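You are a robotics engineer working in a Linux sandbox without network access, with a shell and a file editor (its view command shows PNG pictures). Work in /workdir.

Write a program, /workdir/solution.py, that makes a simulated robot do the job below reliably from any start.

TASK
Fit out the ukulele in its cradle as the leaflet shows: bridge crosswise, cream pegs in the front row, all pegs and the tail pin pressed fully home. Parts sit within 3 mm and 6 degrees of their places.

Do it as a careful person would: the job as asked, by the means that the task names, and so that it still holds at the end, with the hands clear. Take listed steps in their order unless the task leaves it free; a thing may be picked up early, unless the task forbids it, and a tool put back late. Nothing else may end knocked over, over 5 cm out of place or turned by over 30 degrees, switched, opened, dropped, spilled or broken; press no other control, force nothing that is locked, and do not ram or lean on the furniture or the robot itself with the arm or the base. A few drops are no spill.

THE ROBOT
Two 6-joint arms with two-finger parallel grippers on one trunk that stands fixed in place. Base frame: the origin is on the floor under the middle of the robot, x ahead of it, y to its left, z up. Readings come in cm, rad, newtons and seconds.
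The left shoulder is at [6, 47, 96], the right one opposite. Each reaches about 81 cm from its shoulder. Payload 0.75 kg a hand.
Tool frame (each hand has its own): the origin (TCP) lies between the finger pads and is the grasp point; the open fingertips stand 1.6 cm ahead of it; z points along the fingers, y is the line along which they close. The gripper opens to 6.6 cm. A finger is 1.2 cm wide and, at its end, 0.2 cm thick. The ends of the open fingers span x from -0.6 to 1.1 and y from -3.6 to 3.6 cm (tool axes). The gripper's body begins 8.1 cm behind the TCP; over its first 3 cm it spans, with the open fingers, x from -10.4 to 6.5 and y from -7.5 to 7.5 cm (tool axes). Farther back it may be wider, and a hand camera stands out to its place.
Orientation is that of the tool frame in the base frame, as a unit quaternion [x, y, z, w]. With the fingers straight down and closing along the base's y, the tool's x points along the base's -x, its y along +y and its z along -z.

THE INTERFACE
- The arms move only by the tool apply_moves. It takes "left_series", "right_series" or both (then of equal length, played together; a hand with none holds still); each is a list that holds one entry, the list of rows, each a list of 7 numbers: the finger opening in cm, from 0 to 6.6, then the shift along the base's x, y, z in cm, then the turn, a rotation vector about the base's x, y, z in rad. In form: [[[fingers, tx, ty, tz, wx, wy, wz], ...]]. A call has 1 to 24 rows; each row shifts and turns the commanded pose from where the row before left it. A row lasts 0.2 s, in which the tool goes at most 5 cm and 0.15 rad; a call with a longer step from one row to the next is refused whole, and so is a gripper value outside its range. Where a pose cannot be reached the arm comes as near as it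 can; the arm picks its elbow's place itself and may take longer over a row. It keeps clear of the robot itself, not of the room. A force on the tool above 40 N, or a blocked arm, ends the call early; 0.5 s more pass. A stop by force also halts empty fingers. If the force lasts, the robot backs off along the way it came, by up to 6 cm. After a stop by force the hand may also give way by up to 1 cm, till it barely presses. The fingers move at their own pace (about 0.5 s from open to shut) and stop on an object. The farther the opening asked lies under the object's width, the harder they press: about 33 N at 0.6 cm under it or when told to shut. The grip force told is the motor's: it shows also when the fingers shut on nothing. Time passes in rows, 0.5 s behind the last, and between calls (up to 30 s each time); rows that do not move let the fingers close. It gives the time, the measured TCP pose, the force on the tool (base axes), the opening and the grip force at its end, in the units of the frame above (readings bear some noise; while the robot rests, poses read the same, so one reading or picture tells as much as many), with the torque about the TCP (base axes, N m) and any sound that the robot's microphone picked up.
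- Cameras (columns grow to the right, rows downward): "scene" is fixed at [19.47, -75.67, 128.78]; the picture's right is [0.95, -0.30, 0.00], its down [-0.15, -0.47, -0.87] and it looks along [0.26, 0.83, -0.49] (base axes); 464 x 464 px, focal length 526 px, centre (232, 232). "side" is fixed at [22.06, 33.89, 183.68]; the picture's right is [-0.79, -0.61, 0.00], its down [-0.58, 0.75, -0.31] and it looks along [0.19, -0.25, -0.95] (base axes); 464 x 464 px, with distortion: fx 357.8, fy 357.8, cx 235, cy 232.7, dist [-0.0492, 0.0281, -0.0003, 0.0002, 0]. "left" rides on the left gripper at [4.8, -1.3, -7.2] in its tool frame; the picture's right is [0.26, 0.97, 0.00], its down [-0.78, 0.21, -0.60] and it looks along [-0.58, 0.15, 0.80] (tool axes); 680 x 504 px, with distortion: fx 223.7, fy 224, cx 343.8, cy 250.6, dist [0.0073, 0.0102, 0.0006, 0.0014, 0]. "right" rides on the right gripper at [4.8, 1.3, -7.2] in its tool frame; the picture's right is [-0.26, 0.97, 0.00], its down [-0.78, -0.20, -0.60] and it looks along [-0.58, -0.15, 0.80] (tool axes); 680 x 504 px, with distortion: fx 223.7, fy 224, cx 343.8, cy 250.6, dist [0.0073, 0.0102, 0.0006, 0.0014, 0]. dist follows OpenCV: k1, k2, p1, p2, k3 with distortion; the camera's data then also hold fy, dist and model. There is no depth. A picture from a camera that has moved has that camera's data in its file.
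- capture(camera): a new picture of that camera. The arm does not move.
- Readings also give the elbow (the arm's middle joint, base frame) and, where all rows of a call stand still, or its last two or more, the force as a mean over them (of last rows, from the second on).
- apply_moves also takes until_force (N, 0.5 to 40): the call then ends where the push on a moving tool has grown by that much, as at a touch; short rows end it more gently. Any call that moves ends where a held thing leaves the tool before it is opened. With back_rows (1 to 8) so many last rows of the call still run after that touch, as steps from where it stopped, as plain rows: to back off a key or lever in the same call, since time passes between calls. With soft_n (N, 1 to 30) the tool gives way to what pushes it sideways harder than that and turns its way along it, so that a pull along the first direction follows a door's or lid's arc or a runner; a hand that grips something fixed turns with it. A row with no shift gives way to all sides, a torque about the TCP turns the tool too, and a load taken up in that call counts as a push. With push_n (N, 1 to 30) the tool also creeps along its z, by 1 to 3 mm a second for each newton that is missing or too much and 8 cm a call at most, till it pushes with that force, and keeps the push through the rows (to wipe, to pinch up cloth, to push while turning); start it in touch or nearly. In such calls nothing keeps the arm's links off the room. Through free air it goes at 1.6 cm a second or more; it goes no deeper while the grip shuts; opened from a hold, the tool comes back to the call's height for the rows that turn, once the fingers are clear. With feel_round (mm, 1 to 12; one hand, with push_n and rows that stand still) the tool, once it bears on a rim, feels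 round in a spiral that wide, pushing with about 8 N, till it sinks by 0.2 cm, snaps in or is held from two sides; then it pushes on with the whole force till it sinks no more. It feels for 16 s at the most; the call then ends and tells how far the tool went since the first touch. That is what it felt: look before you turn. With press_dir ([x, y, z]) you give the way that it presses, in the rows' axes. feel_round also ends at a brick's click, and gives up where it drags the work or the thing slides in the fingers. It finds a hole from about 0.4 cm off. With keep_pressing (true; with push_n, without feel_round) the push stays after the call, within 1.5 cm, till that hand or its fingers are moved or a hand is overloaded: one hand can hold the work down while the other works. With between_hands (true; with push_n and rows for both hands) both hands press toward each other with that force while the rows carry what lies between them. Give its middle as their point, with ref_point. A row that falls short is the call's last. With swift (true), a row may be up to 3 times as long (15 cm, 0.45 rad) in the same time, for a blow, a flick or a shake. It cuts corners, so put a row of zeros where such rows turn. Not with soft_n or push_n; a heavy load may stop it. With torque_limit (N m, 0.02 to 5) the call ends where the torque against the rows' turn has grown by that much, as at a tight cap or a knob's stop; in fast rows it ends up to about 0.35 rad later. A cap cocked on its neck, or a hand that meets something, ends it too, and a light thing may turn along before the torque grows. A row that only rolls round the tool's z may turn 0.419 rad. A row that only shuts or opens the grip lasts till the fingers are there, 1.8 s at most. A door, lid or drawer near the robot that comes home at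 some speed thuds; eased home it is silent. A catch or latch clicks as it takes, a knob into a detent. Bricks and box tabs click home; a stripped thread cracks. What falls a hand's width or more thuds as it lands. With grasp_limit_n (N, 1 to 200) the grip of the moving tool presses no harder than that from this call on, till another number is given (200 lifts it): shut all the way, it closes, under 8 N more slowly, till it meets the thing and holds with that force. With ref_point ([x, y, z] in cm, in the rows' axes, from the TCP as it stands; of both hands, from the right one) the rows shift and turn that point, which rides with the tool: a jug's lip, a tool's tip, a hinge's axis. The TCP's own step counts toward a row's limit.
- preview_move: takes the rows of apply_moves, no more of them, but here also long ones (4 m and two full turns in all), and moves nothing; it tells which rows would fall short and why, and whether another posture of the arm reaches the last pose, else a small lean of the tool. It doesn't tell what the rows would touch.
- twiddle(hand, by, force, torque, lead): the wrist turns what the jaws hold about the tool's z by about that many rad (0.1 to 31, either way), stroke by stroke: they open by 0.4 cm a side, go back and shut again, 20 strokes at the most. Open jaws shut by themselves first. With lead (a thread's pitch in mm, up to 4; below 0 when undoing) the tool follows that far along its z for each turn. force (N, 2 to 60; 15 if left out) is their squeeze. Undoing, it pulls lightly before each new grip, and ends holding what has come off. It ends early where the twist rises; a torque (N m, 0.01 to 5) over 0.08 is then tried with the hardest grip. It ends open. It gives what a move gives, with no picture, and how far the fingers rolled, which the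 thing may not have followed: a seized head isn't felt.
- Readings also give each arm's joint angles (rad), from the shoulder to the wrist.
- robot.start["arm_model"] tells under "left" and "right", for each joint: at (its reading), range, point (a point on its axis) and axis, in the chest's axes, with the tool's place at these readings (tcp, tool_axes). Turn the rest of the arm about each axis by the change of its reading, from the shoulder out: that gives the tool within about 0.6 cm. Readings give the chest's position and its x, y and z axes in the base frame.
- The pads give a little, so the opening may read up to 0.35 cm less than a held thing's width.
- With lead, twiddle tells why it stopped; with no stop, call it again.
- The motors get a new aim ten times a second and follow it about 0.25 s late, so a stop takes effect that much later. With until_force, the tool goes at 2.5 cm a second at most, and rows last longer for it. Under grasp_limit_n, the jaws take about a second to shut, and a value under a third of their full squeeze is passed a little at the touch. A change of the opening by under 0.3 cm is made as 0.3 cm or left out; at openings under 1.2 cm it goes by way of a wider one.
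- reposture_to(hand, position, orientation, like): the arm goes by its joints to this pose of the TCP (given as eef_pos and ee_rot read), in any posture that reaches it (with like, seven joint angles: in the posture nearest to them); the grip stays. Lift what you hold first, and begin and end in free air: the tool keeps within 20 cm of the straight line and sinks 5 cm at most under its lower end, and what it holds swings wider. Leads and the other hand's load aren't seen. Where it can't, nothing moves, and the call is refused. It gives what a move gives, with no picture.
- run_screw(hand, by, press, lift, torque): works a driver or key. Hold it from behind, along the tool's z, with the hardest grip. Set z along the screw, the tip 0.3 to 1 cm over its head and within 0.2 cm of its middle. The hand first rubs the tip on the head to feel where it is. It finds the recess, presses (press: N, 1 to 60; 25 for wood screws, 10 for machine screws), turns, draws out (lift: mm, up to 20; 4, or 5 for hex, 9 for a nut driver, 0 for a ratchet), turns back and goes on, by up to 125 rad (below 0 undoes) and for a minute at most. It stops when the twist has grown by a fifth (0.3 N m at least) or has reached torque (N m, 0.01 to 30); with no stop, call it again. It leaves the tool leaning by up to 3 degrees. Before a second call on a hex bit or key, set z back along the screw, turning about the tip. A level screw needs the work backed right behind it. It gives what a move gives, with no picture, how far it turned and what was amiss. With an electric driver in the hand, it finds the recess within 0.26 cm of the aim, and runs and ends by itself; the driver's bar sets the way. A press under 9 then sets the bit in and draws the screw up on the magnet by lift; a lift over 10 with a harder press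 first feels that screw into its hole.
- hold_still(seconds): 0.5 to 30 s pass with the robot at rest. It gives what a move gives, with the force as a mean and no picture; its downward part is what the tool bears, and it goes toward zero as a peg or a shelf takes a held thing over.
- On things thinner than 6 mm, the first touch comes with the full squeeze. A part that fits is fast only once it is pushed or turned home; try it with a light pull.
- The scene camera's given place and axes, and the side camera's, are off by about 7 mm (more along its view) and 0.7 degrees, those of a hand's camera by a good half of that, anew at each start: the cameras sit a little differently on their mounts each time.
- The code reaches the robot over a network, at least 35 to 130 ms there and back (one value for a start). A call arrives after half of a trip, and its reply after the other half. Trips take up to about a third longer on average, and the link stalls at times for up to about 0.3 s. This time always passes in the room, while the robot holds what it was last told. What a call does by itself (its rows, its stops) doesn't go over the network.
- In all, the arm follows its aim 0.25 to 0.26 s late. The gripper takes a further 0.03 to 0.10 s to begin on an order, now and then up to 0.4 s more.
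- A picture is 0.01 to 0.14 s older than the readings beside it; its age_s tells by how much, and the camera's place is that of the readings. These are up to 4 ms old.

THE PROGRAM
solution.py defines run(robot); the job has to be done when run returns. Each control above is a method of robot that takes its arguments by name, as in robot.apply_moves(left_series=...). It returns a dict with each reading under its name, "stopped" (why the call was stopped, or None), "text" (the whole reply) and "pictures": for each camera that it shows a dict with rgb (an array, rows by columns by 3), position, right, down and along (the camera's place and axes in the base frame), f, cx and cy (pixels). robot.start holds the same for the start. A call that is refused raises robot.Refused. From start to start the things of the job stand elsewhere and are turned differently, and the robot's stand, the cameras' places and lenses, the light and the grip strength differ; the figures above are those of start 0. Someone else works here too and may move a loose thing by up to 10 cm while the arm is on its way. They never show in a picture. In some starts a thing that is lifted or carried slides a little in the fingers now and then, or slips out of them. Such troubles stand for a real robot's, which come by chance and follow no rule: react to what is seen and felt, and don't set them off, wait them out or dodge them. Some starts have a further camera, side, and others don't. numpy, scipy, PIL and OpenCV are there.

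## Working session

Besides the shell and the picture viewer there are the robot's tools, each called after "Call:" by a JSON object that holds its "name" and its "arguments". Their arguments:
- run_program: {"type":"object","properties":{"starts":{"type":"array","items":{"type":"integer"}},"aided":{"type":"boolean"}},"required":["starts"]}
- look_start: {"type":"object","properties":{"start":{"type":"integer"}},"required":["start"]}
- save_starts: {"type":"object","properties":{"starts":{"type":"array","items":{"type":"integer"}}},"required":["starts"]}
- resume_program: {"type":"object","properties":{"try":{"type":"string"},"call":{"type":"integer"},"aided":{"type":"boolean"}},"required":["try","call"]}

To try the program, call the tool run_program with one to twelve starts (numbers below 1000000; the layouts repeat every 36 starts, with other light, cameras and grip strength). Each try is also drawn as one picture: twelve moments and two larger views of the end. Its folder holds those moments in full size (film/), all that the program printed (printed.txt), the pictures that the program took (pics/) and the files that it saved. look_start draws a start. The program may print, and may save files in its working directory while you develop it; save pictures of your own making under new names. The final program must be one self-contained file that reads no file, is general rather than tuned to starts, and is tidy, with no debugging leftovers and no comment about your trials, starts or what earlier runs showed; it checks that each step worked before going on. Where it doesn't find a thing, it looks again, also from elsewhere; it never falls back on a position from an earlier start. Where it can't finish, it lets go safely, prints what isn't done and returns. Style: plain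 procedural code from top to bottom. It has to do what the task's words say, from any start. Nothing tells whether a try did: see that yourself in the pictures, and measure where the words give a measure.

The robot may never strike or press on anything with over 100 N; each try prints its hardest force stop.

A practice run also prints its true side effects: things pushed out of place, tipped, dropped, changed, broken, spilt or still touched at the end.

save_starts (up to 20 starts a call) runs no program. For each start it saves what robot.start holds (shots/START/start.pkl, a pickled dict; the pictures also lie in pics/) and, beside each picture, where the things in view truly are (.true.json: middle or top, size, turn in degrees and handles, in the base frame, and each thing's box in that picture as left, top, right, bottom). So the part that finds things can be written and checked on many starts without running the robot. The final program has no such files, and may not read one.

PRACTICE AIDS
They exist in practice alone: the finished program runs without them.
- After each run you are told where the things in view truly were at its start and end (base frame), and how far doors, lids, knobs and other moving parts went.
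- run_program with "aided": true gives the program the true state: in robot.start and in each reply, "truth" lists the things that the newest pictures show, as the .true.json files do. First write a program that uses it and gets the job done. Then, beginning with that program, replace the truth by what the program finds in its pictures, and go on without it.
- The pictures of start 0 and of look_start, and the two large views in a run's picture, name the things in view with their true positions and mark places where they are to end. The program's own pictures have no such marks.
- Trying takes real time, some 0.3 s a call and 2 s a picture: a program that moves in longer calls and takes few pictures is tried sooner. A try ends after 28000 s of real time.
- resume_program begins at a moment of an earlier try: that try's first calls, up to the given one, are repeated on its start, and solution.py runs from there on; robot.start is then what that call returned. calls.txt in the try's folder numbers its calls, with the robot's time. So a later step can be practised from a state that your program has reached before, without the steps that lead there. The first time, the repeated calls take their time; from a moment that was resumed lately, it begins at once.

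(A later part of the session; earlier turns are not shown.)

```bash
cd /workdir && cat src/75_hands* src/10_geom*; cat dev/hooks.py; cat b.sh
```

```text
# ---------------------------------------------------------------- taking and letting go


def apart(A, B):
    twist = twist_to(A, B)
    return np.array([np.linalg.norm(twist[:3]), np.linalg.norm(twist[3:]) / DEG])


def slackness(part, shift, degrees):
    """The covariance of a held part that may have slid or turned so much between the fingertips."""
    tool = part["on"]["local"]
    cov = spread([shift, min(shift / 4, 0.03), shift], [min(degrees / 3, 2.5), degrees, min(degrees / 2, 4)], tool[:3, :3])
    return lever(cov, place_of(part)[:3, 3] - carry(tool, FINGERTIP))


def held(part):
    return "hand" in part and part["on"] is part["hand"] and part["hand"]["width"] > 0.5 * part["pinched"]


def follow_host(world, view, part):
    """Finds a part's host anew if that is itself a part, which a touch may shift in its seat."""
    if "host" in part["host"]:
        loosen(world, part["host"], spread([0.02, 0.02, 0.005], [0.05, 0.05, 0.3]))
        locate(world, view, part["host"], 0.5, spread([0.15, 0.15, 0.05], [0.6, 0.6, 4]))


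def see_held(world, part):
    """A look at a held part and at what lies under it. False if the part is no longer in the hand."""
    if not held(part):
        return False
    view = look(world, part["hand"])
    follow_host(world, view, part)
    loosen(world, part, slackness(part, 0.015, 0.4))
    any(locate(world, view, part, 0.45, slackness(part, *slack)) for slack in ((0.3, 8), (0.7, 20)))
    return True


def see_standing(world, arm, part):
    """A look at a part that stands free or in its holder."""
    view, holder = look(world, arm), part["on"]
    part["last"] = place_of(part)[:3, 3]
    if not holder.get("stocked"):
        return review(world, view, part)
    shown = sum(locate(world, view, thing) for thing in world["things"].values() if holder is thing or holder is thing["on"])
    if shown and not (in_plain_view(world, view, part) and sighting(world, view, part)["share"] < 0.2):
        return True
    unstock(world, holder)
    return False


def pick(world, part, plan):
    """Takes the part with the planned grip. False if it is not where the plan has it, or is not in the hand afterwards."""
    arm, planned = plan["arm"], place_of(part)
    grip = inv(planned) @ plan["start"] @ plan["grip"]
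    call_up(world, arm)
    arm["opening"] = min(plan["width"] + 2 * FINGER_ROOM + 0.2, WIDE_OPEN)
    seen = False
    for height in (5, 1.8):
        travel(world, arm, shifted(place_of(part) @ grip, height * UP))
        seen |= see_standing(world, arm, part)
        if not known(part) or np.any(apart(planned, place_of(part)) > [2, 12]):
            return False
    if not seen:
        part.update(on=None, local=None)
        return False
    steer(world, arm, place_of(part) @ grip, 0.18)
    fingers_to(world, arm, 0)
    holder = part["on"]
    part.update(hand=arm, pinched=plan["width"], origins=[dict(pose=place_of(part), drawback=0)] * (holder is world["things"]["table"]))
    off = (inv(arm["local"]) @ place_of(part) @ grip)[:3, 3] * [1, 0, 1]
    put(world, part, arm["local"] @ pose(off) @ inv(grip), np.zeros((6, 6)), arm)
    loosen(world, part, slackness(part, 0.1, 2))
    move(world, arm, shifted(arm["local"], 3 * UP), pace=1.0, free=False)
    if not held(part) and holder.get("stocked"):
        unstock(world, holder)
    return see_held(world, part)


def let_go(world, part, support):
    """Opens the fingers as wide as there is room for, and lifts the hand off the part."""
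    arm, heights = part["hand"], widened(height_map(world, part), 0.2)
    relax(world, arm)
    openings = np.minimum(part["pinched"] + np.array([2.5, 1.6, 1.1, 0.7]), WIDE_OPEN)
    roomy = [w for w in openings if headroom(heights, arm["local"][None], *gripper_points(w))[0] > 0]
    put(world, part, place_of(part), spread(0.15, 3), support)
    fingers_to(world, arm, (roomy or openings[-1:])[0])
    move(world, arm, shifted(arm["local"], 3.5 * UP), pace=1.0, free=False)


# ---------------------------------------------------------------- setting a part into its seat


def seat_of(part, lift=0.0):
    """The part's seat, turned the way round that is nearest to how the part is now."""
    seat = place_of(part["host"]) @ part["seat"]
    yaw = heading(inv(seat) @ place_of(part))
    return seat @ pose(lift * UP) @ spin("z", yaw if is_round(part) else part["alike"] * round(yaw / part["alike"]))


def over_rim(part):
    """How high the points of the part's foot are over the rim of its seat."""
    return carry(inv(seat_of(part, part["depth"])) @ place_of(part), part["foot"])[:, 2]


def off_seat(part):
    """How far the part's foot is aside of its seat."""
    return np.linalg.norm((carry(inv(seat_of(part)) @ place_of(part), part["foot"]) - part["foot"])[:, :2], axis=1).max()


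def proud(part):
    return over_rim(part).max() + part["depth"]


def lead_of(part):
    """From where the part is to land to the middle of its seat."""
    seat = seat_of(part)
    return seat[:3, :3] @ (far_side(part["hand"], part, seat) * [*part["lead"], 0])


def caught(part):
    """Whether the whole foot is under the rim. One that shows below the bottom, or short of the middle, is that much higher."""
    heights, short = over_rim(part), (seat_of(part) - place_of(part))[:3, 3] @ unit(lead_of(part))
    return heights.max() + max(-part["depth"] - heights.min(), 0) + max(short, 0) / 2 < -part["entry"] and off_seat(part) < 0.24 + part["entry"]


def joint_rates(part):
    """How a held part shifts, and turns about the vertical, with each joint."""
    arm = part["hand"]
    points, axes = skeleton(arm["links"], arm["q"])[1:]
    return np.c_[np.cross(axes, place_of(part)[:3, 3] - misreading(arm)[:3] - points), axes[:, 2]].T


def sink(world, part, by, shift=np.zeros(3), yaw=0.0):
    """Lowers a held part by the shoulder alone, while waist and wrist make up the rest of a shift and a turn.
    The elbow, which sticks, is left alone. Tells how far the part came down."""
    arm, before, rates = part["hand"], place_of(part)[2, 3], joint_rates(part)
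    aim = arm["aim"].copy()
    aim[FINE_JOINTS] += np.linalg.solve(rates[:, FINE_JOINTS], [*shift, yaw])
    lag = lag_terms(arm, arm["q"], np.ones(6))[SHOULDER] @ arm["lags"][SHOULDER]
    aim[SHOULDER] = arm["q"][SHOULDER] + lag - by / rates[2, SHOULDER]
    send(world, arm, [(arm["aim"] + aim) / 2, aim])
    return before - place_of(part)[2, 3]


def bottom_out(world, part, most):
    """Lowers a held part till it bears on something, or by that much."""
    push, end = 0.25, place_of(part)[2, 3] - most
    while push < 0.6 and place_of(part)[2, 3] > end and not part["hand"]["astray"]:
        push += 0.15 * (sink(world, part, push) < 0.06)


def line_up(world, part, cant, aside):
    """Brings the held part just over the near side of its seat, far side dipped. Gives the pose in which it is to land."""
    arm = part["hand"]
    for attempt in range(6):
        seat = seat_of(part, part["depth"])
        landing = shifted(canted(arm, part, seat, cant, part["foot"]), aside - lead_of(part))
        hover = shifted(landing, 0.7 * UP + 0.2 * outward(arm, seat))
        miss = twist_to(place_of(part), hover)
        if attempt and np.linalg.norm(miss[:2]) < 0.35 and abs(miss[2]) < 0.35 and np.linalg.norm(miss[3:]) < 1.5 * DEG:
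            break
        if over_rim(part).min() < 0.2:
            move(world, arm, shifted(arm["local"], (0.8 - over_rim(part).min()) * UP), pace=0.4, free=False)
        regain(world, arm)
        steer(world, arm, hover @ inv(part["local"]), 0.2)
        if not see_held(world, part):
            break
    return landing


def feel_in(world, part, landing):
    """Steers the held part down on the landing. From there it slides across the seat till it drops in or gets nowhere."""
    arm, push, stalls, lead = part["hand"], 0.2, 0, lead_of(part)
    for _ in range(30):
        heights = over_rim(part)
        if arm["astray"] or heights.max() < -part["entry"] - 0.18 or stalls > 4 + np.linalg.norm(lead) / 0.06:
            break
        miss = twist_to(place_of(part), shifted(landing, 2 * lead * (stalls > 0)))
        rates = joint_rates(part)[:3, SHOULDER]
        shift = (0.7 * (miss[:3] - min(miss[2], 0) * rates / rates[2])).clip(-0.08, 0.08) * [1, 1, 0]
        came = sink(world, part, max(push, heights.min() / 2), shift, 0 if is_round(part) or stalls else 0.6 * miss[5])
        if came > 0.05:
            push = 0.2
        elif over_rim(part).min() < -0.04 or push > 0.6:
            push, stalls = push + np.clip(part["bearing"] - push, -0.15, 0.15), stalls + 1
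        else:
            push += 0.15


def bear_down(world, arm, goal, newtons, rocks=()):
    """Pushes straight down toward the goal, and eases off. A cocked peg jams, so till something snaps the wrist rocks to and fro by those degrees."""
    pushing, aim = move(world, arm, goal, pace=0.3, free=False, newtons=newtons), arm["aim"]
    for degrees in rocks:
        if pushing and "snap" not in world["heard"]:
            end = aim + degrees * DEG * np.eye(6)[PITCH]
            pushing = send(world, arm, [*np.linspace(arm["aim"], end, 4 + int(4 * abs(degrees)))[1:], end])
    relax(world, arm)


def push_in(world, part):
    """Takes a part that has entered its seat as far down as the grip will. False if it has come out again."""
    if not part["pushes"]:
        bottom_out(world, part, over_rim(part).min() + part["depth"] + 0.05)
    for newtons, rocks in part["pushes"]:
        bear_down(world, part["hand"], seat_of(part, 0.2) @ inv(part["local"]), newtons, rocks)
        if "snap" in world["heard"]:
            break
        if see_held(world, part) and over_rim(part).min() > -0.15:
            return False
    return True


def enter(world, part, cant):
    """Offers the held part to its seat, a little farther off the middle each time, till its whole foot is in."""
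    for attempt in range(10):
        aside = 0.05 * np.sqrt(attempt) * np.array([np.cos(2.4 * attempt), np.sin(2.4 * attempt), 0])
        landing = line_up(world, part, cant, aside)
        if held(part):
            feel_in(world, part, landing)
        if not see_held(world, part):
            return False
        if caught(part) and push_in(world, part):
            return True
        if strain(part["hand"], landing @ inv(part["local"])) > HOPELESS:
            break
    return False


def inspect(world, view, part):
    """Measures how high and how straight a part sits in its seat. False if it does not show there."""
    follow_host(world, view, part)
    T = seat_of(part, 0.2) if known(part) else place_of(part["host"]) @ part["seat"]
    if part["slotted"]:
        cov, slack = spread([0.15, 0.03, 0.2], [2, 6, 0.5]), spread([0.2, 0.05, 0.4], [3, 8, 0.5])
    else:
        cov, slack = spread([0.03, 0.03, 0.2], [2, 2, 30 if is_round(part) else 2]), spread([0.1, 0.1, 0.4], 6)
    put(world, part, T, cov, part["host"])
    return locate(world, view, part, 0.55, slack) and proud(part) > -0.2


def in_seat(part):
    return over_rim(part).min() < -0.15 and off_seat(part) < 0.3


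def is_home(part):
    return proud(part) < part["home"] and apart(seat_of(part), place_of(part))[1] < 4.5


def overlook(world, part, roll):
    """A slanting look at a part's seat, with the hand rolled by that many degrees."""
    top = carry(place_of(part["host"]) @ part["seat"], corners_of(part["form"])[:, 2].max() * UP)
    arm, tool = reach_for(world["arms"], top + 4 * UP)
    tool = tool @ spin("z", roll)
    call_up(world, arm)
    arm["opening"] = WIDE_OPEN
    travel(world, arm, shifted(tool, 3.5 * tool[:3, 0] * [1, 1, 0]))
    return look(world, arm)


def poise(world, thing, point):
    """Brings shut fingertips just over a point of a thing. Gives the hand, and its pose with the fingertips on the base's origin."""
    arm, tool = reach_for(world["arms"], carry(place_of(thing), point))
    axes = tool[:3, :3]
    tool = pose(-axes @ (FINGERTIP - [np.clip(8 * axes[2, 0], -0.45, 0.45), 0, 0]), axes)
    call_up(world, arm)
    arm["opening"] = 0
    travel(world, arm, shifted(tool, carry(place_of(thing), point) + 2 * UP))
    look(world, arm)
    steer(world, arm, shifted(tool, carry(place_of(thing), point) + 0.5 * UP), 0.12)
    look(world, arm)
    return arm, tool


def hold_down(world, thing, point):
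    """Parks a hand with its fingertips bearing lightly on a point of a thing."""
    arm, tool = poise(world, thing, point)
    move(world, arm, shifted(tool, carry(place_of(thing), point)), pace=0.3, free=False, newtons=5)
    arm["parked"] = True
    return arm


def press(world, part, newtons):
    """Presses on top of a part with the shut fingers, while the other hand holds the ukulele in its cradle if need be."""
    top = corners_of(part["form"])[:, 2].max() * UP
    helpers = [hold_down(world, part["host"], point) for point in part.get("holds", ())]
    arm, tool = poise(world, part, top)
    bear_down(world, arm, shifted(tool, carry(seat_of(part, 0.2), top)), newtons, (-1.5, 1.2, -3, 2.4) if part["pushes"] else ())
    for hand in (arm, *helpers):
        move(world, hand, shifted(hand["local"], 2.5 * UP), pace=1.0, free=False)
        fingers_to(world, hand, 4)
        hand["parked"] = False
    return arm


def make_sure(world, part):
    """Checks that a part is home, and presses it while it is in its seat but not home. A push fit is home once it has snapped."""
    arm = part["hand"]
    for newtons in (*part["presses"], None):
        snapped = bool(part["pushes"]) and "snap" in world["heard"]
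        seen = inspect(world, look(world, arm), part)
        if part["slotted"] or not (seen or snapped):
            seen = any(inspect(world, overlook(world, part, roll), part) for roll in (80, -80, 40, -40, 0))
        if snapped or seen and is_home(part):
            return True
        if not seen:
            part.update(last=place_of(part)[:3, 3], local=None)
        if not seen or not in_seat(part) or newtons is None:
            return False
        arm = press(world, part, newtons)


def approach(world, part, goal):
    """Brings the held part over the goal, by way of a place from which the hand is placed against the ukulele."""
    arm, over = part["hand"], shifted(goal, (part["depth"] + 1.4) * UP)
    for offset in (part.get("lookout", (0, 0, 4)), (-4.5, 0, 4), (-7, 0, 9)):
        travel(world, arm, shifted(over, offset) @ inv(part["local"]), part)
        if not see_held(world, part):
            return False
        if arm["placed"]:
            break
    travel(world, arm, over @ inv(part["local"]), part)
    return see_held(world, part)


def install(world, part):
    """Carries the held part to its seat, sets it in and lets go. False if it did not get in."""
    goal = best_goal(world, part, seatings(part["hand"], part))
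    if not (approach(world, part, goal["pose"]) and enter(world, part, goal["cant"])):
        return False
    let_go(world, part, part["host"])
    return True


# ---------------------------------------------------------------- setting a part down on the table


def bare_spots(world, arm, part):
    """Places in the middle of the table with room for the part, by a fresh picture. Those near the table's edge come last."""
    call_up(world, arm)
    travel(world, arm, pointing(arm, *STATIONS[arm["name"]][1]), part if part["on"] is arm else None)
    view, level = look(world, arm), place_of(world["things"]["table"])[2, 3]
    spots = np.array([(x, y, level) for x in range(30, 56, 2) for y in range(-24, 25, 2)])
    room = np.linalg.norm(part["foot"], axis=1).max() + 2.2
    rings = np.vstack([at_height(circle(radius, n=16), 0) for radius in np.arange(0.3, room + 0.5, 0.5)])
    ahead = np.array([(x, y, 0) for x in (-6, -8, -10) for y in range(-8, 9, 2)])
    bare, margin = (lookup(paint_map(view, PAINT["table"]), project(view, spots[:, None] + probes), cv2.BORDER_CONSTANT).mean(1) for probes in (rings, ahead))
    order, chosen = np.argsort(np.linalg.norm(spots[:, :2] - [42, 0], axis=1) + 25 * np.maximum(0.75 - margin, 0)), []
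    for spot in spots[order[bare[order] > bare.max() - 0.03]]:
        chosen += [spot] * all(np.linalg.norm(spot - other) > 5 for other in chosen)
    return chosen


def resting(part, spot, tip, yaws):
    return [dict(pose=pose(spot) @ spin("z", yaw) @ lying(part, tip), drawback=AWKWARD / 2 * bool(tip)) for yaw in yaws]


def plan_relay(world, part):
    """The best plan to stand the part on the table where a hand takes it well to its seat, or else to lay it where it can be stood up."""
    spots, best = bare_spots(world, reach_for(world["arms"], place_of(part)[:3, 3])[0], part), dict(cost=np.inf)
    for tip, period in part["lies"][:1 + (lean(place_of(part)) > 45)]:
        for spot in spots[:4 if tip else None] if best["cost"] > 1.5 * AWKWARD else ():
            for yaw in range(0, period if tip else part["alike"], 45):
                goals = resting(part, spot, tip, range(yaw, 360, period if tip else part["alike"]))
                plan = dict(plan_transfer(world, part, goals), relay=goals)
                if plan["cost"] < best["cost"]:
                    stood = resting(part, spot, 0, range(0, 360, 15)) if tip else None
                    plan["cost"] += plan_transfer(world, part, stood, goals[0]["pose"])["cost"]
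                    best = min(best, plan, key=lambda plan: plan["cost"])
    return best


def set_down(world, part, goals):
    """Stands the held part on the table, in the one of the poses that suits the grip. Keeps hold of it if the hand can't get there."""
    arm, table = part["hand"], world["things"]["table"]
    goal = best_goal(world, part, goals)["pose"]
    travel(world, arm, shifted(goal, 2.5 * UP) @ inv(part["local"]), part)
    for gap in (1.0, 0.7):
        if not see_held(world, part):
            return False
        regain(world, arm)
        steer(world, arm, shifted(goal, gap * UP) @ inv(part["local"]), 0.25)
    bottom_out(world, part, place_of(part)[2, 3] - goal[2, 3] + 1.8)
    if place_of(part)[2, 3] > goal[2, 3] + 2:
        return False
    let_go(world, part, table)
    loosen(world, part, spread([0.2, 0.2, 0.1], 3))
    return review(world, look(world, arm), part)


def put_aside(world, part):
    """Frees the hand of a part that did not get to its place: puts it back where it stood, or else wherever there is room."""
    move(world, part["hand"], shifted(part["hand"]["local"], 3 * UP), pace=1.0, free=False)
    if part["origins"]:
        set_down(world, part, part["origins"])
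    if held(part):
        spots = bare_spots(world, part["hand"], part)
        set_down(world, part, [goal for spot in spots for tip, _ in part["lies"][:2] for goal in resting(part, spot, tip, range(0, 360, 45))])


# ---------------------------------------------------------------- poses (4 x 4 matrices, cm)

UP = np.array([0.0, 0.0, 1.0])
DEG = np.pi / 180


def unit(v):
    v = np.asarray(v, float)
    return v / np.maximum(np.linalg.norm(v, axis=-1, keepdims=True), 1e-12)


def pose(place=(0, 0, 0), axes=np.eye(3)):
    T = np.eye(4)
    T[:3, :3], T[:3, 3] = axes, place
    return T


def turn(rotvec):
    return Rotation.from_rotvec(np.reshape(rotvec, (-1, 3))).as_matrix().reshape(np.shape(rotvec) + (3,))


def spin(axis, degrees):
    return pose(axes=turn(np.eye(3)["xyz".index(axis)] * degrees * DEG))


def inv(T):
    return pose(-T[:3, :3].T @ T[:3, 3], T[:3, :3].T)


def carry(T, points):
    return np.asarray(points, float) @ T[:3, :3].T + T[:3, 3]


def shifted(T, shift):
    return pose(T[:3, 3] + shift, T[:3, :3])


def twisted(T, twist):
    """T shifted by twist[:3] and turned by twist[3:] about its own origin, in the outer axes."""
    return pose(T[:3, 3] + twist[:3], turn(twist[3:]) @ T[:3, :3])


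def twist_to(A, B):
    return np.r_[B[:3, 3] - A[:3, 3], Rotation.from_matrix(B[:3, :3] @ A[:3, :3].T).as_rotvec()]


def skew(v):
    v = np.asarray(v, float)
    o = np.zeros(v.shape[:-1])
    rows = [[o, -v[..., 2], v[..., 1]], [v[..., 2], o, -v[..., 0]], [-v[..., 1], v[..., 0], o]]
    return np.stack([np.stack(r, -1) for r in rows], -2)


def spread(shift, degrees, axes=np.eye(3)):
    """Covariance of a twist from its deviations along and about the given axes."""
    A = np.kron(np.eye(2), axes)
    return A @ np.diag(np.r_[np.ones(3) * shift, np.ones(3) * degrees * DEG] ** 2) @ A.T


def lever(cov, arm):
    """The covariance of a twist, taken about a point that lies `arm` from its pivot."""
    A = np.eye(6)
    A[:3, 3:] = -skew(arm)
    return A @ cov @ A.T


def heading(T):
    return np.arctan2(T[1, 0], T[0, 0]) / DEG


def lean(T):
    return np.arccos(np.clip(T[2, 2], -1, 1)) / DEG




import pickle, time, traceback
LOG, MOVES, CLOCK, BUDGET = [], [], [0.0], dict(looks=450, wall=3600)
_look, _fit, _run = look, fit, run
OUT = open("log.txt", "w")
def fmt(a):
    return " ".join(str(np.round(x, 2).tolist() if isinstance(x, np.ndarray) else round(float(x), 2) if isinstance(x, (float, np.floating)) else x) for x in a)
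def say(*a):
    OUT.write("%d " % (len(LOG) - 1) + fmt(a) + "\n"); OUT.flush()
def snapshot(world):
    return {n: place_of(t) for n, t in world["things"].items() if known(t)}
def close_log(world):
    if LOG and "after" not in LOG[-1]:
        LOG[-1]["after"] = snapshot(world); LOG[-1]["cam"] = LOG[-1].pop("view")["pose"]
        pickle.dump(LOG[-1], open("look%03d.pkl" % (len(LOG) - 1), "wb")); LOG[-1] = dict(after=0)
class Spy:
    def __init__(s, robot): s.robot, s.start, s.Refused, s.calls = robot, robot.start, robot.Refused, 0
    def __getattr__(s, name):
        def call(**k):
            r = getattr(s.robot, name)(**k); s.last = r; s.calls += 1; CLOCK[0] = r.get("time", CLOCK[0])
            extra = {k: v for k, v in r.items() if not k.startswith(("left_", "right_", "chest")) and k not in ("text", "pictures", "time", "truth", "taken", "stops so far") and "allow a turn" not in k and v is not None}
            if extra: say("call", s.calls, name, str(extra)[:300])
            return r
        return call
def look(world, arm):
    close_log(world)
    if len(LOG) > BUDGET["looks"] or time.time() - T0 > BUDGET["wall"]: raise RuntimeError("budget")
    LOG.append(dict(fits=[], hand=arm["name"], width=arm["width"], before=snapshot(world), call=world["robot"].calls))
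    view = _look(world, arm); r = world["robot"].last
    pic = dict(r["pictures"][arm["name"]]); pic["rgb"] = cv2.imencode(".png", pic["rgb"])[1]
    LOG[-1].update(picture=pic, view=view, q=arm["q"], truth=r.get("truth"))
    return view
def fit(view, form, T, cov, others=(), start=None, tries=3):
    f = _fit(view, form, T, cov, others, start, tries)
    if LOG and "fits" in LOG[-1]:
        kind = [k for k, v in KINDS.items() if v["form"] is form]
        LOG[-1]["fits"].append((kind[0] if kind else "fingers", T, cov, f))
    return f
_send, SENDS = send, []
def send(world, arm, aims, **o):
    close_log(world)
    r = _send(world, arm, aims, **o); SENDS.append((len(LOG), arm["name"], arm["aim"], arm["q"], len(aims))); arm["force"] = np.array(world["robot"].last[arm["name"] + "_contact_force"])
    return r
def shares():
    return " ".join("%s %.2f/%d" % (k[:3], f["share"], f["count"]) for k, _, _, f in LOG[-1].get("fits", [])[-3:])
_follow = follow
def follow(world, arm, path, free=True, newtons=0):
    rec = dict(hand=arm["name"], q0=arm["q"], aim0=arm["aim"], path=np.array(path), lags=arm["lags"].copy(), free=free, newtons=newtons, look=len(LOG), astray=arm["astray"])
    r = _follow(world, arm, path, free, newtons)
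    MOVES.append(dict(rec, q=arm["q"], aim=arm["aim"], ran=r, force=arm["force"], links=arm["links"]))
    return r
def where(part):
    if not known(part) or not known(part["host"]): return ["?"]
    S = seat_of(part, part["depth"]); d = twist_to(S, place_of(part)); o = outward(part["hand"], S); B = np.array([o, np.cross(UP, o), UP])
    if part["kind"] in ("nut", "saddle"): B = np.array([np.sign(S[0, 0]) * S[:3, 0], np.sign(S[1, 1]) * S[:3, 1], UP])
    return ["%+.2f %+.2f" % tuple((B @ d[:3])[:2]), "h %+.2f %+.2f" % (over_rim(part).min(), over_rim(part).max()), "r %+.1f %+.1f %+.1f" % tuple(B @ d[3:] / DEG)]
def traced(name, tell):
    inner = globals()[name]
    def outer(world, *a, **k):
        c = world["robot"].calls; r = inner(world, *a, **k); say(name, *tell(r, world["robot"].calls - c, *a)); return r
    globals()[name] = outer
traced("see_held", lambda r, n, p: [*where(p), "F", p["hand"]["force"].round(0).astype(int), "w", p["hand"]["width"], (inv(p["hand"]["local"]) @ place_of(p))[:3, 3], shares()])
traced("see_standing", lambda r, n, a, p: [r, place_of(p)[:3, 3] if known(p) else None, shares()])
traced("line_up", lambda r, n, p, *a: [n, *where(p)])
traced("sink", lambda r, n, p, by, *a: [by, *where(p), p["hand"]["force"].round(0).astype(int)])
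traced("inspect", lambda r, n, v, p: [p["name"], r, "proud", proud(p), *where(p), shares()])
traced("enter", lambda r, n, p, c: ["-----", p["name"], r, n])
traced("push_in", lambda r, n, p: [n, *where(p)])
traced("press", lambda r, n, p, f: [f])
traced("pick", lambda r, n, p, pl: [p["name"], r, pl["arm"]["name"], "cost", pl["cost"], "w", pl["width"], "tilt", np.arcsin(-(pl["goal"] @ pl["grip"])[2, 0]) / DEG, "relay" in pl])
traced("set_down", lambda r, n, p, g: [r, g[0]["pose"][:3, 3], place_of(p)[:3, 3] if known(p) else None, lean(place_of(p)) if known(p) else None, shares()])
traced("find", lambda r, n, p: [p["name"], r, *([place_of(p)[:3, 3], lean(place_of(p))] if r else [])])
traced("survey", lambda r, n, *a: [n])
traced("fit_part", lambda r, n, p: ["=====", p["name"], r, n, "calls; now", WORLD[0]["robot"].calls, "t", CLOCK[0], "cpu", time.process_time(), "wall", time.time() - T0])
WORLD, T0, _set_up = [], time.time(), set_up
def set_up(robot):
    WORLD.append(_set_up(Spy(robot))); return WORLD[0]
def run(robot):
    try: _run(robot)
    except Exception: print(traceback.format_exc()[-500:] if "budget" not in traceback.format_exc() else "budget")
    close_log(WORLD[0]); pickle.dump(MOVES, open("moves.pkl", "wb")); pickle.dump(SENDS, open("sends.pkl", "wb"))
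    print(len(LOG), "looks", WORLD[0]["robot"].calls, "calls", round(CLOCK[0]), "s; wall", round(time.time() - T0))
#!/bin/bash
cd /workdir; cat src/*.py "$@" > solution.py; python3 -m pyflakes solution.py 2>/dev/null | head; python3 -c "import ast;ast.parse(open('solution.py').read())"
```

```bash
cd /workdir && cat ws.py t60.py t63.py t61.py; cat ed.py lg.sh; ls; ls tries 2>/dev/null | tail -20
```

```text
"""rebuilds a world from a saved look"""
from lv import *
class R: pass
def world_at(run,k,key='after',drop=()):
    D,v=load(run,k); r=R(); r.start=pickle.load(open('/workdir/shots/0/start.pkl','rb')); w=set_up(r); A=D[key]
    arm=w['things'][D['hand']]; table=w['things']['table']; table['local']=D['after']['table']; w['cov'][table['slot'],table['slot']]=spread([0,0,0.05],0)
    arm['mount']=inv(D['after'][D['hand']])@D['cam']; arm['width']=D['width']
    put(w,arm,D['after'][D['hand']],spread(0.15,0.4) if np.abs(D['after'].get('ukulele',np.eye(4))-D['before'].get('ukulele',np.eye(4))).max()>0 else spread(0.4,1.2))
    for n,T in A.items():
        t=w['things'][n]
        if 'form' in t and n not in drop: put(w,t,T,spread(0.05,0.3),table)
    arm['placed']=True; v.update(arm=arm); return w,v,D
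def explain(w,v,name):
    t=w['things'][name]; t['local']=None; H=height_map(w,t); table=w['things']['table']; slant=t.get('slant',np.array([0.02,0.2,0.2])); rough=0.4+np.ptp(corners_of(t['form']))/40
    for T in guesses(w,v,t,H):
        cam=sway(w,table,T[:3,3])-sway(w,v['arm'],T[:3,3]); cov=spread([rough,rough,slant[0]],[*slant[1:],10],about(2,heading(T)*DEG))+cam@w['cov']@cam.T
        f=fit(v,t['form'],T,cov,in_the_way(w,v,t),tries=1); print('  guess',T[:3,3].round(1),round(heading(T)),round(lean(T)),'->',f['pose'][:3,3].round(1),round(heading(f['pose'])),'%.2f/%d worth %.2f'%(f['share'],f['count'],worth(t,f)))
if __name__=='__main__':
    for k in sys.argv[3:]:
        w,v,D=world_at(sys.argv[1],int(k)); print(k); explain(w,v,sys.argv[2])
from lv import *
ims=[]; L=[a.split('/') for a in sys.argv[1:]]
for run,k in L:
    d,v=load(run,int(k)); ims.append(draw(v,placed(d)+[(v['fingers'],d['after'][d['hand']])],sc=1,gamma=0.8)[::-1,::-1])
mont(ims,3,'/workdir/v/a.png',0.85,[r[9:]+'/'+k for r,k in L])
from lv import *
ims=[]; L=[a.split('/') for a in sys.argv[1:]]
for run,k in L:
    d,v=load(run,int(k)); F=d['after']['fretboard']; e=[y for y in (8,-8)][int(np.linalg.norm(carry(F,[0,-8,0])-v['pose'][:3,3])<np.linalg.norm(carry(F,[0,8,0])-v['pose'][:3,3]))]
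    im=draw(v,[(KINDS['fretboard']['form'],F)],[(v['fingers'],d['after'][d['hand']])],sc=4,gamma=0.6); ims.append(cropat(v,im,carry(F,[0,e,0.8]),75,4,600))
mont(ims,3,'/workdir/v/a.png',1,[r[9:]+'/'+k for r,k in L])
from t59 import *
from ws import world_at
for run,k in CASES:
    d,v=load(run,k); T=d['after']['ukulele']; cov=[c for kd,_,c,f in d['fits'] if kd=='ukulele'][-1]
    others=[(v['fingers'],d['after'][d['hand']])]+[(fo,X) for fo,X in placed(d) if fo is not form]
    t=time.time(); f=fit(v,form,T,cov,others,None,18); print(run[9:],k,'%.2f/%d %.1fs'%(f['share'],f['count'],time.time()-t),end='; ',flush=True)
print()
for run,k in [('027_start59',44),('027_start59',57),('027_start59',63),('027_start28',61),('031_start100',51),('031_start100',69),('031_start100',73),('022_start24',43),('022_start21',61)]:
    w,v,D=world_at(run,k); t=w['things']['soundboard']; U=w['things']['ukulele']; T0=place_of(t); put(w,t,T0,spread(0.01,0.1),U); put(w,U,place_of(U),spread(0.001,0.01),w['things']['table']); put(w,v['arm'],v['arm']['local'],spread(0.01,0.05))
    a=sighting(w,v,t)['share']; follow_host(w,v,w['things']['saddle']); d=twist_to(place_of(U)@t['seat'],place_of(t))
    print(run[4:],k,'%.2f -> %.2f'%(a,sighting(w,v,t)['share']),d[:3].round(2),'yaw %.1f'%((heading(inv(place_of(U))@place_of(t))+90)%180-90))
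import os
def path(f):
    return '/workdir/'+f if os.path.exists('/workdir/'+f) else '/workdir/src/'+f+'.py'
def sub(f,a,b):
    f=path(f); s=open(f).read(); assert s.count(a)==1,(f,a[:60],s.count(a)); open(f,'w').write(s.replace(a,b))
def cut(f,a,b,new=''):
    """replace from the start of a up to the start of b"""
    f=path(f); s=open(f).read(); assert s.count(a)==1,(f,a,s.count(a)); i=s.index(a); j=s.index(b,i+1) if b else len(s); open(f,'w').write(s[:i]+new+s[j:])
#!/bin/bash
# lg.sh RUNDIR FROM TO [pattern]
awk -v a=${2:--1} -v b=${3:-9999} '$1>=a && $1<=b' /workdir/runs/$1/log.txt | grep -E "${4:-.}" | sed -E 's/, / /g; s/-0\.0([] ])/0\1/g; s/ 0\.0([] ])/ 0\1/g; s/apply_moves //; s/see_held/H/; s/see_standing/S/' | cut -c1-${W:-170}
b.sh
crops.py
dev
dv.py
e1.py
e10.py
e2.py
e3.py
e4.py
e5.py
e6.py
e7.py
e8.py
e9.py
ed.py
eng.py
eng0.py
explib.py
expo.npy
hu.py
hues.pkl
lg.sh
lv.py
m1.py
m10.py
m2.py
m3.py
m4.py
m5.py
m6.py
m7.py
m8.py
m9.py
med.pkl
mkres.py
mont.py
pics
pins.pkl
pk.py
plot.py
runs
shots
sm.py
solution.py
src
src_ctx10
src_ctx11
src_ctx5
src_ctx6
src_ctx7
src_ctx8
start0
t.py
t1.py
t10.py
t11.py
t12.py
t13.py
t14.py
t15.py
t16.py
t17.py
t18.py
t19.py
t2.py
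t20.py
t21.py
t22.py
t23.py
t24.py
t25.py
t26.py
t27.py
t28.py
t29.py
t3.py
t30.py
t31.py
t32.py
t33.py
t34.py
t35.py
t36.py
t37.py
t38.py
t39.py
t4.py
t40.py
t41.py
t42.py
t43.py
t44.py
t45.py
t46.py
t47.py
t48.py
t49.py
t5.py
t50.py
t51.py
t52.py
t53.py
t54.py
t55.py
t56.py
t57.py
t58.py
t59.py
t6.py
t60.py
t61.py
t62.py
t63.py
t64.py
t65.py
t6b.py
t7.py
t8.py
t9.py
two.sh
uk.pkl
v
ws.py
```

```bash
cd /workdir && cp -r src src_ctx12 && cat lv.py; cat t64.py | head -40; ./lg.sh 036_start203 12 75 | grep -v sink | head -90
```

```text
"""lv.py RUN looks... [r=radius px] [c=thing to centre on] [raw] [full]"""
from eng import *
def load(run,k):
    d=pickle.load(open(glob.glob(f'/workdir/runs/{int(run):03d}_*/look{k:03d}.pkl')[0] if '_' not in str(run) else f'/workdir/runs/{run}/look{k:03d}.pkl','rb'))
    d['picture']['rgb']=cv2.imdecode(d['picture']['rgb'],1); v=read_picture(d['picture']); v['pose']=d['cam']; v['fingers']=fingers_shape(d['width']); return d,v
def kind(n): return n if n in KINDS else n[:-2]
def placed(d,key='after'): return [(KINDS[kind(n)]['form'],T) for n,T in d[key].items() if kind(n) in KINDS]
if __name__=='__main__':
    o=dict(a.split('=') for a in sys.argv[2:] if '=' in a); ims=[]; ks=[int(a) for a in sys.argv[2:] if a.isdigit()]
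    for k in ks:
        d,v=load(sys.argv[1],k); A=d['after'][d['hand']]; r=int(o.get('r',45)); sc=1 if 'full' in sys.argv else max(2,int(240/r))
        im=draw(v,[] if 'raw' in sys.argv else placed(d)+[(v['fingers'],A)],sc=sc,gamma=float(o.get('g',0.8)))
        P={**d['before'],**d['after']}[o['c'].replace('_',' ')][:3,3] if 'c' in o else carry(A,[0.6,0,3])
        ims.append(im[::-1,::-1] if 'full' in sys.argv else cropat(v,im,P,r,sc,int(o.get('s',380))))
    mont(ims,int(o.get('n',3 if 'full' in sys.argv else 5)),'/workdir/v/a.png',0.85 if 'full' in sys.argv else 1,ks)
"""fretboard geometry from logged views"""
from lv import *
items=[]
for run in sorted(glob.glob('runs/03[16]_*')):
    run=run[5:]; L=open(f'runs/{run}/log.txt').read().split('\n')
    a=[int(l.split()[0]) for l in L if '===== soundboard' in l][0]; b=[int(l.split()[0]) for l in L if '===== fretboard' in l][0]
    ks=[a+1,a+2,a+3]+([b] if '203' not in run else [])
    for k in ks:
        d,v=load(run,k)
        if 'fretboard' not in d['after']: continue
        F=d['after']['fretboard']; others=[(v['fingers'],d['after'][d['hand']])]
        items.append(dict(view=v,T=F,cov=spread(0.15,1),others=others,tag=(run,k)))
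pickle.dump(items,open('/tmp/fret.pkl','wb')); print(len(items))
def build(P):
    holes=[marks(circle(P['r'],0,y,12),0.8,0.69,'any','brown',2) for y in (6.65,P['h2'])]
    frets=[P['f0']-P['fs']*2**(-k/12) for k in (1,*range(3,13),14,15)]
    sides=[marks(np.array([[-1.9,y-side*P['fw']],[1.9,y-side*P['fw']]])[::-side],P['fz'],0.3,'brown',weight=0.3,closed=False) for y in frets for side in (-1,1)]
    return shape([prism(np.array([[P['w'],P['y1']],[-P['w'],P['y1']],[-P['w'],P['y0']],[P['w'],P['y0']]]),P['z0'],P['z1'],'brown')],holes+sides)
P=dict(r=0.345,h2=-6.35,f0=21.47,fs=31.72,fw=0.07,fz=0.82,w=2.1,y1=10.2,y0=-10.2,z0=0,z1=0.8)
P=ba(build,P,['r','f0','fs','fw','fz','w','y1','y0','z0','z1'],items,reaches=(4,3,3,2,2))
12 H +0.25 +0.01 h +1.48 +1.97 r +0.8 +2.7 -0.6 F [4 -2 6] w 1.67 [1.35 -0.01 3.03] uku 0.97/752 sou 0.83/307
13 H -0.00 +0.22 h +0.59 +1.03 r +0.9 +2.4 0 F [5 -2 6] w 1.67 [1.35 -0.01 3.04] uku 0.96/881 sou 0.84/308
13 line_up 2 -0.00 +0.22 h +0.59 +1.03 r +0.9 +2.4 -0.0
14 H +0.06 -0.05 h -0.68 -0.38 r -0.1 +1.7 +0.2 F [-13 7 6] w 1.67 [1.33 -0.01 3.04] uku 0.96/1186 sou 0.74/172 sou 0.82/202
14 push_in 0 +0.06 -0.05 h -0.68 -0.38 r -0.1 +1.7 +0.2
14 enter ----- soundboard True 14
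15 inspect soundboard True proud 0.06 +0.03 -0.07 h -0.58 -0.54 r +0.1 +0.2 +1.4 uku 0.96/929 sou 0.85/277
15 fit_part ===== soundboard True 33 calls; now 55 t 109.3 cpu 19.53 wall 118.19
16 S True [43.22 6.03 74.8] uku 0.71/151 fre 0.77/282 fre 0.77/282
17 S True [43.22 6.02 74.8] fre 0.67/140 fre 0.71/149 fre 0.67/146
18 H -17.09 -7.25 h -1.58 -1.37 r +0.8 +0.5 +7.8 F [12 -7 -10] w 4.09 [-5.88 -0.04 6.63] uku 0.76/157 fre 0.77/122 fre 0.76/122
18 pick fretboard True left cost 7.82 w 4.2 tilt 34.37 False
19 H -2.88 -3.37 h +0.82 +1.21 r +7.5 -6.3 +0.7 F [-19 8 3] w 4.09 [-6.79 -0.06 7.19] uku 0.75/316 fre 0.53/84 fre 0.82/137
20 H -0.14 +0.03 h +1.75 +1.90 r +7.1 -7.6 -0.1 F [-24 11 1] w 4.09 [-6.77 -0.07 7.24] uku 0.34/235 fre 0.69/90 fre 0.76/100
21 H +0.28 +0.05 h +0.71 +0.72 r +6.5 -8.0 +0.1 F [-18 8 5] w 4.09 [-6.79 -0.07 7.25] uku 0.21/236 fre 0.75/129 fre 0.77/129
21 line_up 2 +0.28 +0.05 h +0.71 +0.72 r +6.5 -8.0 +0.1
22 H +0.10 +0.03 h +0.13 +0.28 r +5.4 -7.6 +0.0 F [0 1 9] w 4.1 [-6.81 -0.05 7.22] uku 0.14/255 fre 0.80/135 fre 0.84/137
23 H +0.05 +0.08 h +0.61 +0.61 r +6.3 -7.6 +0.3 F [27 -10 -8] w 4.1 [-6.81 -0.04 7.21] uku 0.16/241 fre 0.77/129 fre 0.79/132
23 line_up 3 +0.05 +0.08 h +0.61 +0.61 r +6.3 -7.6 +0.3
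24 H -0.11 +0.27 h +0.04 +0.19 r +5.6 -7.9 +0.2 F [-4 2 6] w 4.1 [-6.79 -0.04 6.93] uku 0.13/256 fre 0.62/83 fre 0.69/124
25 H +0.11 +0.03 h +0.61 +0.67 r +6.2 -8.0 +0.0 F [-24 11 3] w 4.1 [-6.8 -0.04 6.89] uku 0.18/236 fre 0.67/120 fre 0.66/127
25 line_up 3 +0.11 +0.03 h +0.61 +0.67 r +6.2 -8.0 +0.0
26 H -0.10 -0.08 h +0.05 +1.52 r +0.3 -10.7 +0.1 F [-17 8 7] w 4.1 [-7.4 0.01 6.16] uku 0.12/246 fre 0.69/96 fre 0.77/172
27 H +0.22 +0.20 h +0.67 +0.70 r +6.3 -7.9 +0.3 F [-27 14 2] w 4.1 [-7.4 0.02 6.15] uku 0.34/271 fre 0.79/181 fre 0.73/123
27 line_up 3 +0.22 +0.20 h +0.67 +0.70 r +6.3 -7.9 +0.3
28 H +0.28 +0.67 h -0.40 +0.43 r +5.0 -11.3 +3.8 F [-5 1 7] w 4.1 [-7.4 0.63 5.72] uku 0.33/274 fre 0.31/54 fre 0.65/140
28 enter ----- fretboard False 77
29 H -17.85 -7.31 h -1.02 +0.40 r -7.3 -1.2 +4.6 F [3 -2 5] w 4.1 [-7.28 -0.01 4.52] uku 0.48/151 fre 0.56/129 fre 0.68/318
30 H -17.18 -7.23 h -3.14 -3.04 r +0.5 +0.1 +8.0 F [8 -4 -3] w 4.1 [-7.17 -0.03 4.44] uku 0.48/95 fre 0.74/270 fre 0.73/273
31 set_down True [43.22 6.02 74.8] [43.29 6.18 74.58] 0.43 uku 0.62/265 fre 0.80/350 fre 0.80/350
32 S True [43.29 6.17 74.61] uku 0.62/173 fre 0.75/306 fre 0.75/306
33 S True [43.29 6.17 74.64] uku 0.74/92 fre 0.71/144 fre 0.71/144
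34 H -17.24 -6.77 h -1.61 -1.46 r +0.8 +0.2 +8.8 F [12 -7 -11] w 4.1 [-6.04 0 6.59] uku 0.62/160 uku 0.60/160 fre 0.82/130
34 pick fretboard True left cost 8.71 w 4.2 tilt 34.37 False
35 H -3.65 -2.64 h +0.75 +1.18 r +7.8 -6.3 +1.0 F [-18 8 3] w 4.1 [-6.05 0 6.58] uku 0.77/377 fre 0.58/92 fre 0.61/99
36 H +0.09 +0.06 h +1.81 +1.87 r +6.6 -7.5 +0.4 F [-26 12 2] w 4.1 [-6.05 0 6.6] uku 0.57/263 fre 0.51/83 fre 0.51/108
37 H +0.57 -0.96 h +0.75 +0.75 r +6.2 -7.5 -0.6 F [28 -13 -8] w 4.1 [-7.0 -0.13 7.15] uku 0.43/195 fre 0.51/82 fre 0.70/117
38 H +0.40 +0.22 h +0.58 +0.74 r +7.4 -7.6 +1.3 F [-10 6 4] w 4.1 [-6.93 -0.01 7.3] uku 0.19/256 fre 0.67/87 fre 0.83/106
39 H +0.16 -0.16 h +0.70 +0.71 r +6.4 -7.8 -0.1 F [-12 4 3] w 4.1 [-6.94 0 7.32] uku 0.18/234 fre 0.77/98 fre 0.75/97
39 line_up 9 +0.16 -0.16 h +0.70 +0.71 r +6.4 -7.8 -0.1
40 H -0.06 +0.00 h +0.03 +0.75 r +4.7 -10.7 -0.2 F [8 -1 10] w 4.1 [-7.2 -0.02 6.92] uku 0.12/245 fre 0.54/94 fre 0.71/142
41 H +0.21 -0.01 h +0.44 +0.63 r +6.9 -6.9 +0.7 F [20 -10 0] w 4.1 [-7.09 0 7.1] uku 0.14/198 fre 0.72/112 fre 0.85/141
41 line_up 5 +0.21 -0.01 h +0.44 +0.63 r +6.9 -6.9 +0.7
42 H +0.50 +0.71 h -0.58 -0.28 r +8.1 -7.0 +4.9 F [-11 5 7] w 4.1 [-6.89 0.79 7.13] uku 0.11/199 fre 0.55/93 fre 0.74/100
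43 H +0.12 -0.20 h +0.55 +0.57 r +6.4 -7.8 -0.3 F [2 -1 2] w 4.1 [-6.9 0.8 7.13] uku 0.20/230 fre 0.75/102 fre 0.70/143
43 line_up 3 +0.12 -0.20 h +0.55 +0.57 r +6.4 -7.8 -0.3
44 H -0.76 -0.28 h +0.06 +2.12 r -3.7 -10.2 -3.9 F [-16 7 6] w 4.1 [-7.67 0.04 5.7] uku 0.11/172 fre 0.58/85 fre 0.73/158
45 H +0.13 +0.61 h +0.48 +0.67 r +7.1 -7.1 +1.1 F [25 -12 -7] w 4.1 [-7.68 0.03 5.7] uku 0.60/392 fre 0.72/154 fre 0.72/152
46 H +0.09 +0.09 h +0.55 +0.59 r +6.5 -7.6 +0.2 F [-19 10 2] w 4.1 [-7.68 0.02 5.71] uku 0.54/315 fre 0.72/155 fre 0.74/157
46 line_up 5 +0.09 +0.09 h +0.55 +0.59 r +6.5 -7.6 +0.2
47 H -0.14 +0.24 h -0.15 -0.04 r +5.4 -7.2 +0.4 F [2 0 6] w 4.1 [-7.62 0.03 5.62] uku 0.48/353 fre 0.54/124 fre 0.64/137
48 H +0.19 -0.03 h +0.54 +0.58 r +6.5 -8.1 +0.2 F [-10 6 3] w 4.1 [-7.63 0 5.58] uku 0.64/319 fre 0.63/140 fre 0.69/144
48 line_up 3 +0.19 -0.03 h +0.54 +0.58 r +6.5 -8.1 +0.2
49 H -0.11 +0.01 h -0.18 -0.16 r +6.0 -7.0 +0.4 F [-2 2 7] w 4.1 [-7.62 -0.01 5.57] uku 0.59/391 fre 0.58/132 fre 0.62/141
50 H +0.23 +0.05 h +0.59 +0.63 r +6.7 -7.8 -0.2 F [-13 6 4] w 4.1 [-7.62 -0.03 5.56] uku 0.69/326 fre 0.61/137 fre 0.69/145
50 line_up 3 +0.23 +0.05 h +0.59 +0.63 r +6.7 -7.8 -0.2
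51 H +0.07 +0.05 h -0.24 -0.13 r +6.6 -7.2 -0.2 F [-22 10 5] w 4.1 [-7.61 -0.03 5.57] uku 0.60/359 fre 0.57/131 fre 0.65/141
52 H -0.10 -0.13 h +0.57 +0.59 r +6.1 -7.5 -0.1 F [-19 10 2] w 4.1 [-7.62 -0.04 5.55] uku 0.66/348 fre 0.65/145 fre 0.66/142
52 line_up 6 -0.10 -0.13 h +0.57 +0.59 r +6.1 -7.5 -0.1
53 H -0.04 +0.17 h -0.15 -0.12 r +5.9 -7.2 +0.4 F [10 -3 8] w 4.1 [-7.63 -0.04 5.54] uku 0.58/398 fre 0.60/137 fre 0.68/145
54 H +0.20 -0.22 h +0.64 +0.70 r +6.3 -8.0 +0.0 F [-18 10 2] w 4.1 [-7.64 -0.04 5.5] uku 0.67/305 fre 0.61/138 fre 0.67/143
54 line_up 3 +0.20 -0.22 h +0.64 +0.70 r +6.3 -8.0 +0.0
55 H +0.07 -0.17 h -0.15 -0.10 r +5.8 -7.3 0 F [-3 1 8] w 4.1 [-7.64 -0.04 5.48] uku 0.63/368 fre 0.59/133 fre 0.66/143
56 H +0.19 +0.02 h +0.62 +0.62 r +6.2 -7.5 -0.1 F [-27 14 2] w 4.1 [-7.65 -0.05 5.45] uku 0.74/350 fre 0.60/137 fre 0.68/145
56 line_up 3 +0.19 +0.02 h +0.62 +0.62 r +6.2 -7.5 -0.1
57 H +0.26 +0.22 h -0.24 -0.21 r +6.1 -7.0 +0.7 F [21 -11 9] w 4.1 [-7.59 -0.05 5.53] uku 0.57/339 fre 0.59/132 fre 0.64/147
57 push_in 3 +0.17 +0.16 h -0.29 -0.23 r +6.0 -6.8 +0.5
57 enter ----- fretboard True 153
58 inspect fretboard True proud 0.76 +0.42 +0.34 h -0.33 -0.14 r -12.5 +13.7 -0.4 uku 0.86/289 fre 0.32/121 fre 0.75/206
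59 fit_part ===== fretboard False 284 calls; now 339 t 566.9 cpu 159.34 wall 703.04
62 survey 6
62 survey 0
62 survey 0
62 find nut True [47.55 49.68 74.04] 0.0
63 fit_part ===== nut False 8 calls; now 347 t 587.9 cpu 168.41 wall 726.93
64 S True [44.06 42.8 74.54] uku 0.68/89 blo 0.95/280 sad 0.93/37
65 S True [44.05 42.8 74.54] uku 0.71/74 blo 0.95/304 sad 0.94/45
66 H -16.80 +21.76 h -1.90 -1.87 r -0.2 -0.3 -1.8 F [0 -1 -12] w 0.34 [0.6 0 2.71] sou 0.84/61 sad 0.72/36 sad 0.78/36
66 pick saddle True left cost 1.94 w 0.4 tilt 11.28 False
67 H -0.05 +0.63 h +5.20 +5.40 r +7.6 +2.1 +2.9 F [-27 14 -2] w 0.34 [0.6 0 2.71] sou 0.83/261 sad 0.73/35 sad 0.79/37
68 H +0.20 +0.14 h +1.42 +1.68 r +6.1 +2.9 -0.7 F [5 -3 5] w 0.34 [0.59 0 2.71] sou 0.79/229 sou 0.78/225 sad 0.88/42
69 H -0.06 +0.14 h +0.78 +1.08 r +6.3 +3.3 -0.2 F [-27 14 0] w 0.34 [0.58 0 2.71] sou 0.85/207 sad 0.79/37 sad 0.74/39
69 line_up 3 -0.06 +0.14 h +0.78 +1.08 r +6.3 +3.3 -0.2
70 H +0.14 +0.03 h -0.56 -0.29 r +6.4 +3.0 -0.8 F [2 0 5] w 0.34 [0.59 0 2.7] uku 0.95/1070 sou 0.86/200 sad 0.86/19
70 push_in 4 +0.15 -0.07 h -0.64 -0.36 r +6.3 +3.0 -0.9
70 enter ----- saddle True 22
71 inspect saddle True proud 0.16 -0.07 -0.00 h -0.48 -0.44 r +0.3 -0.4 -0.1 uku 0.94/984 sou 0.83/224 sad 0.84/38
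72 inspect saddle True proud -0.09 +0.02 +0.01 h -0.70 -0.69 r -1.2 -0.1 +0.0 uku 0.90/733 sou 0.88/106 sad 0.97/38
72 fit_part ===== saddle True 43 calls; now 390 t 658.1 cpu 173.89 wall 794.54
74 S True [44.13 -36.3 74.45] cre 0.00/0 cre 0.71/29 tai 0.64/51
```

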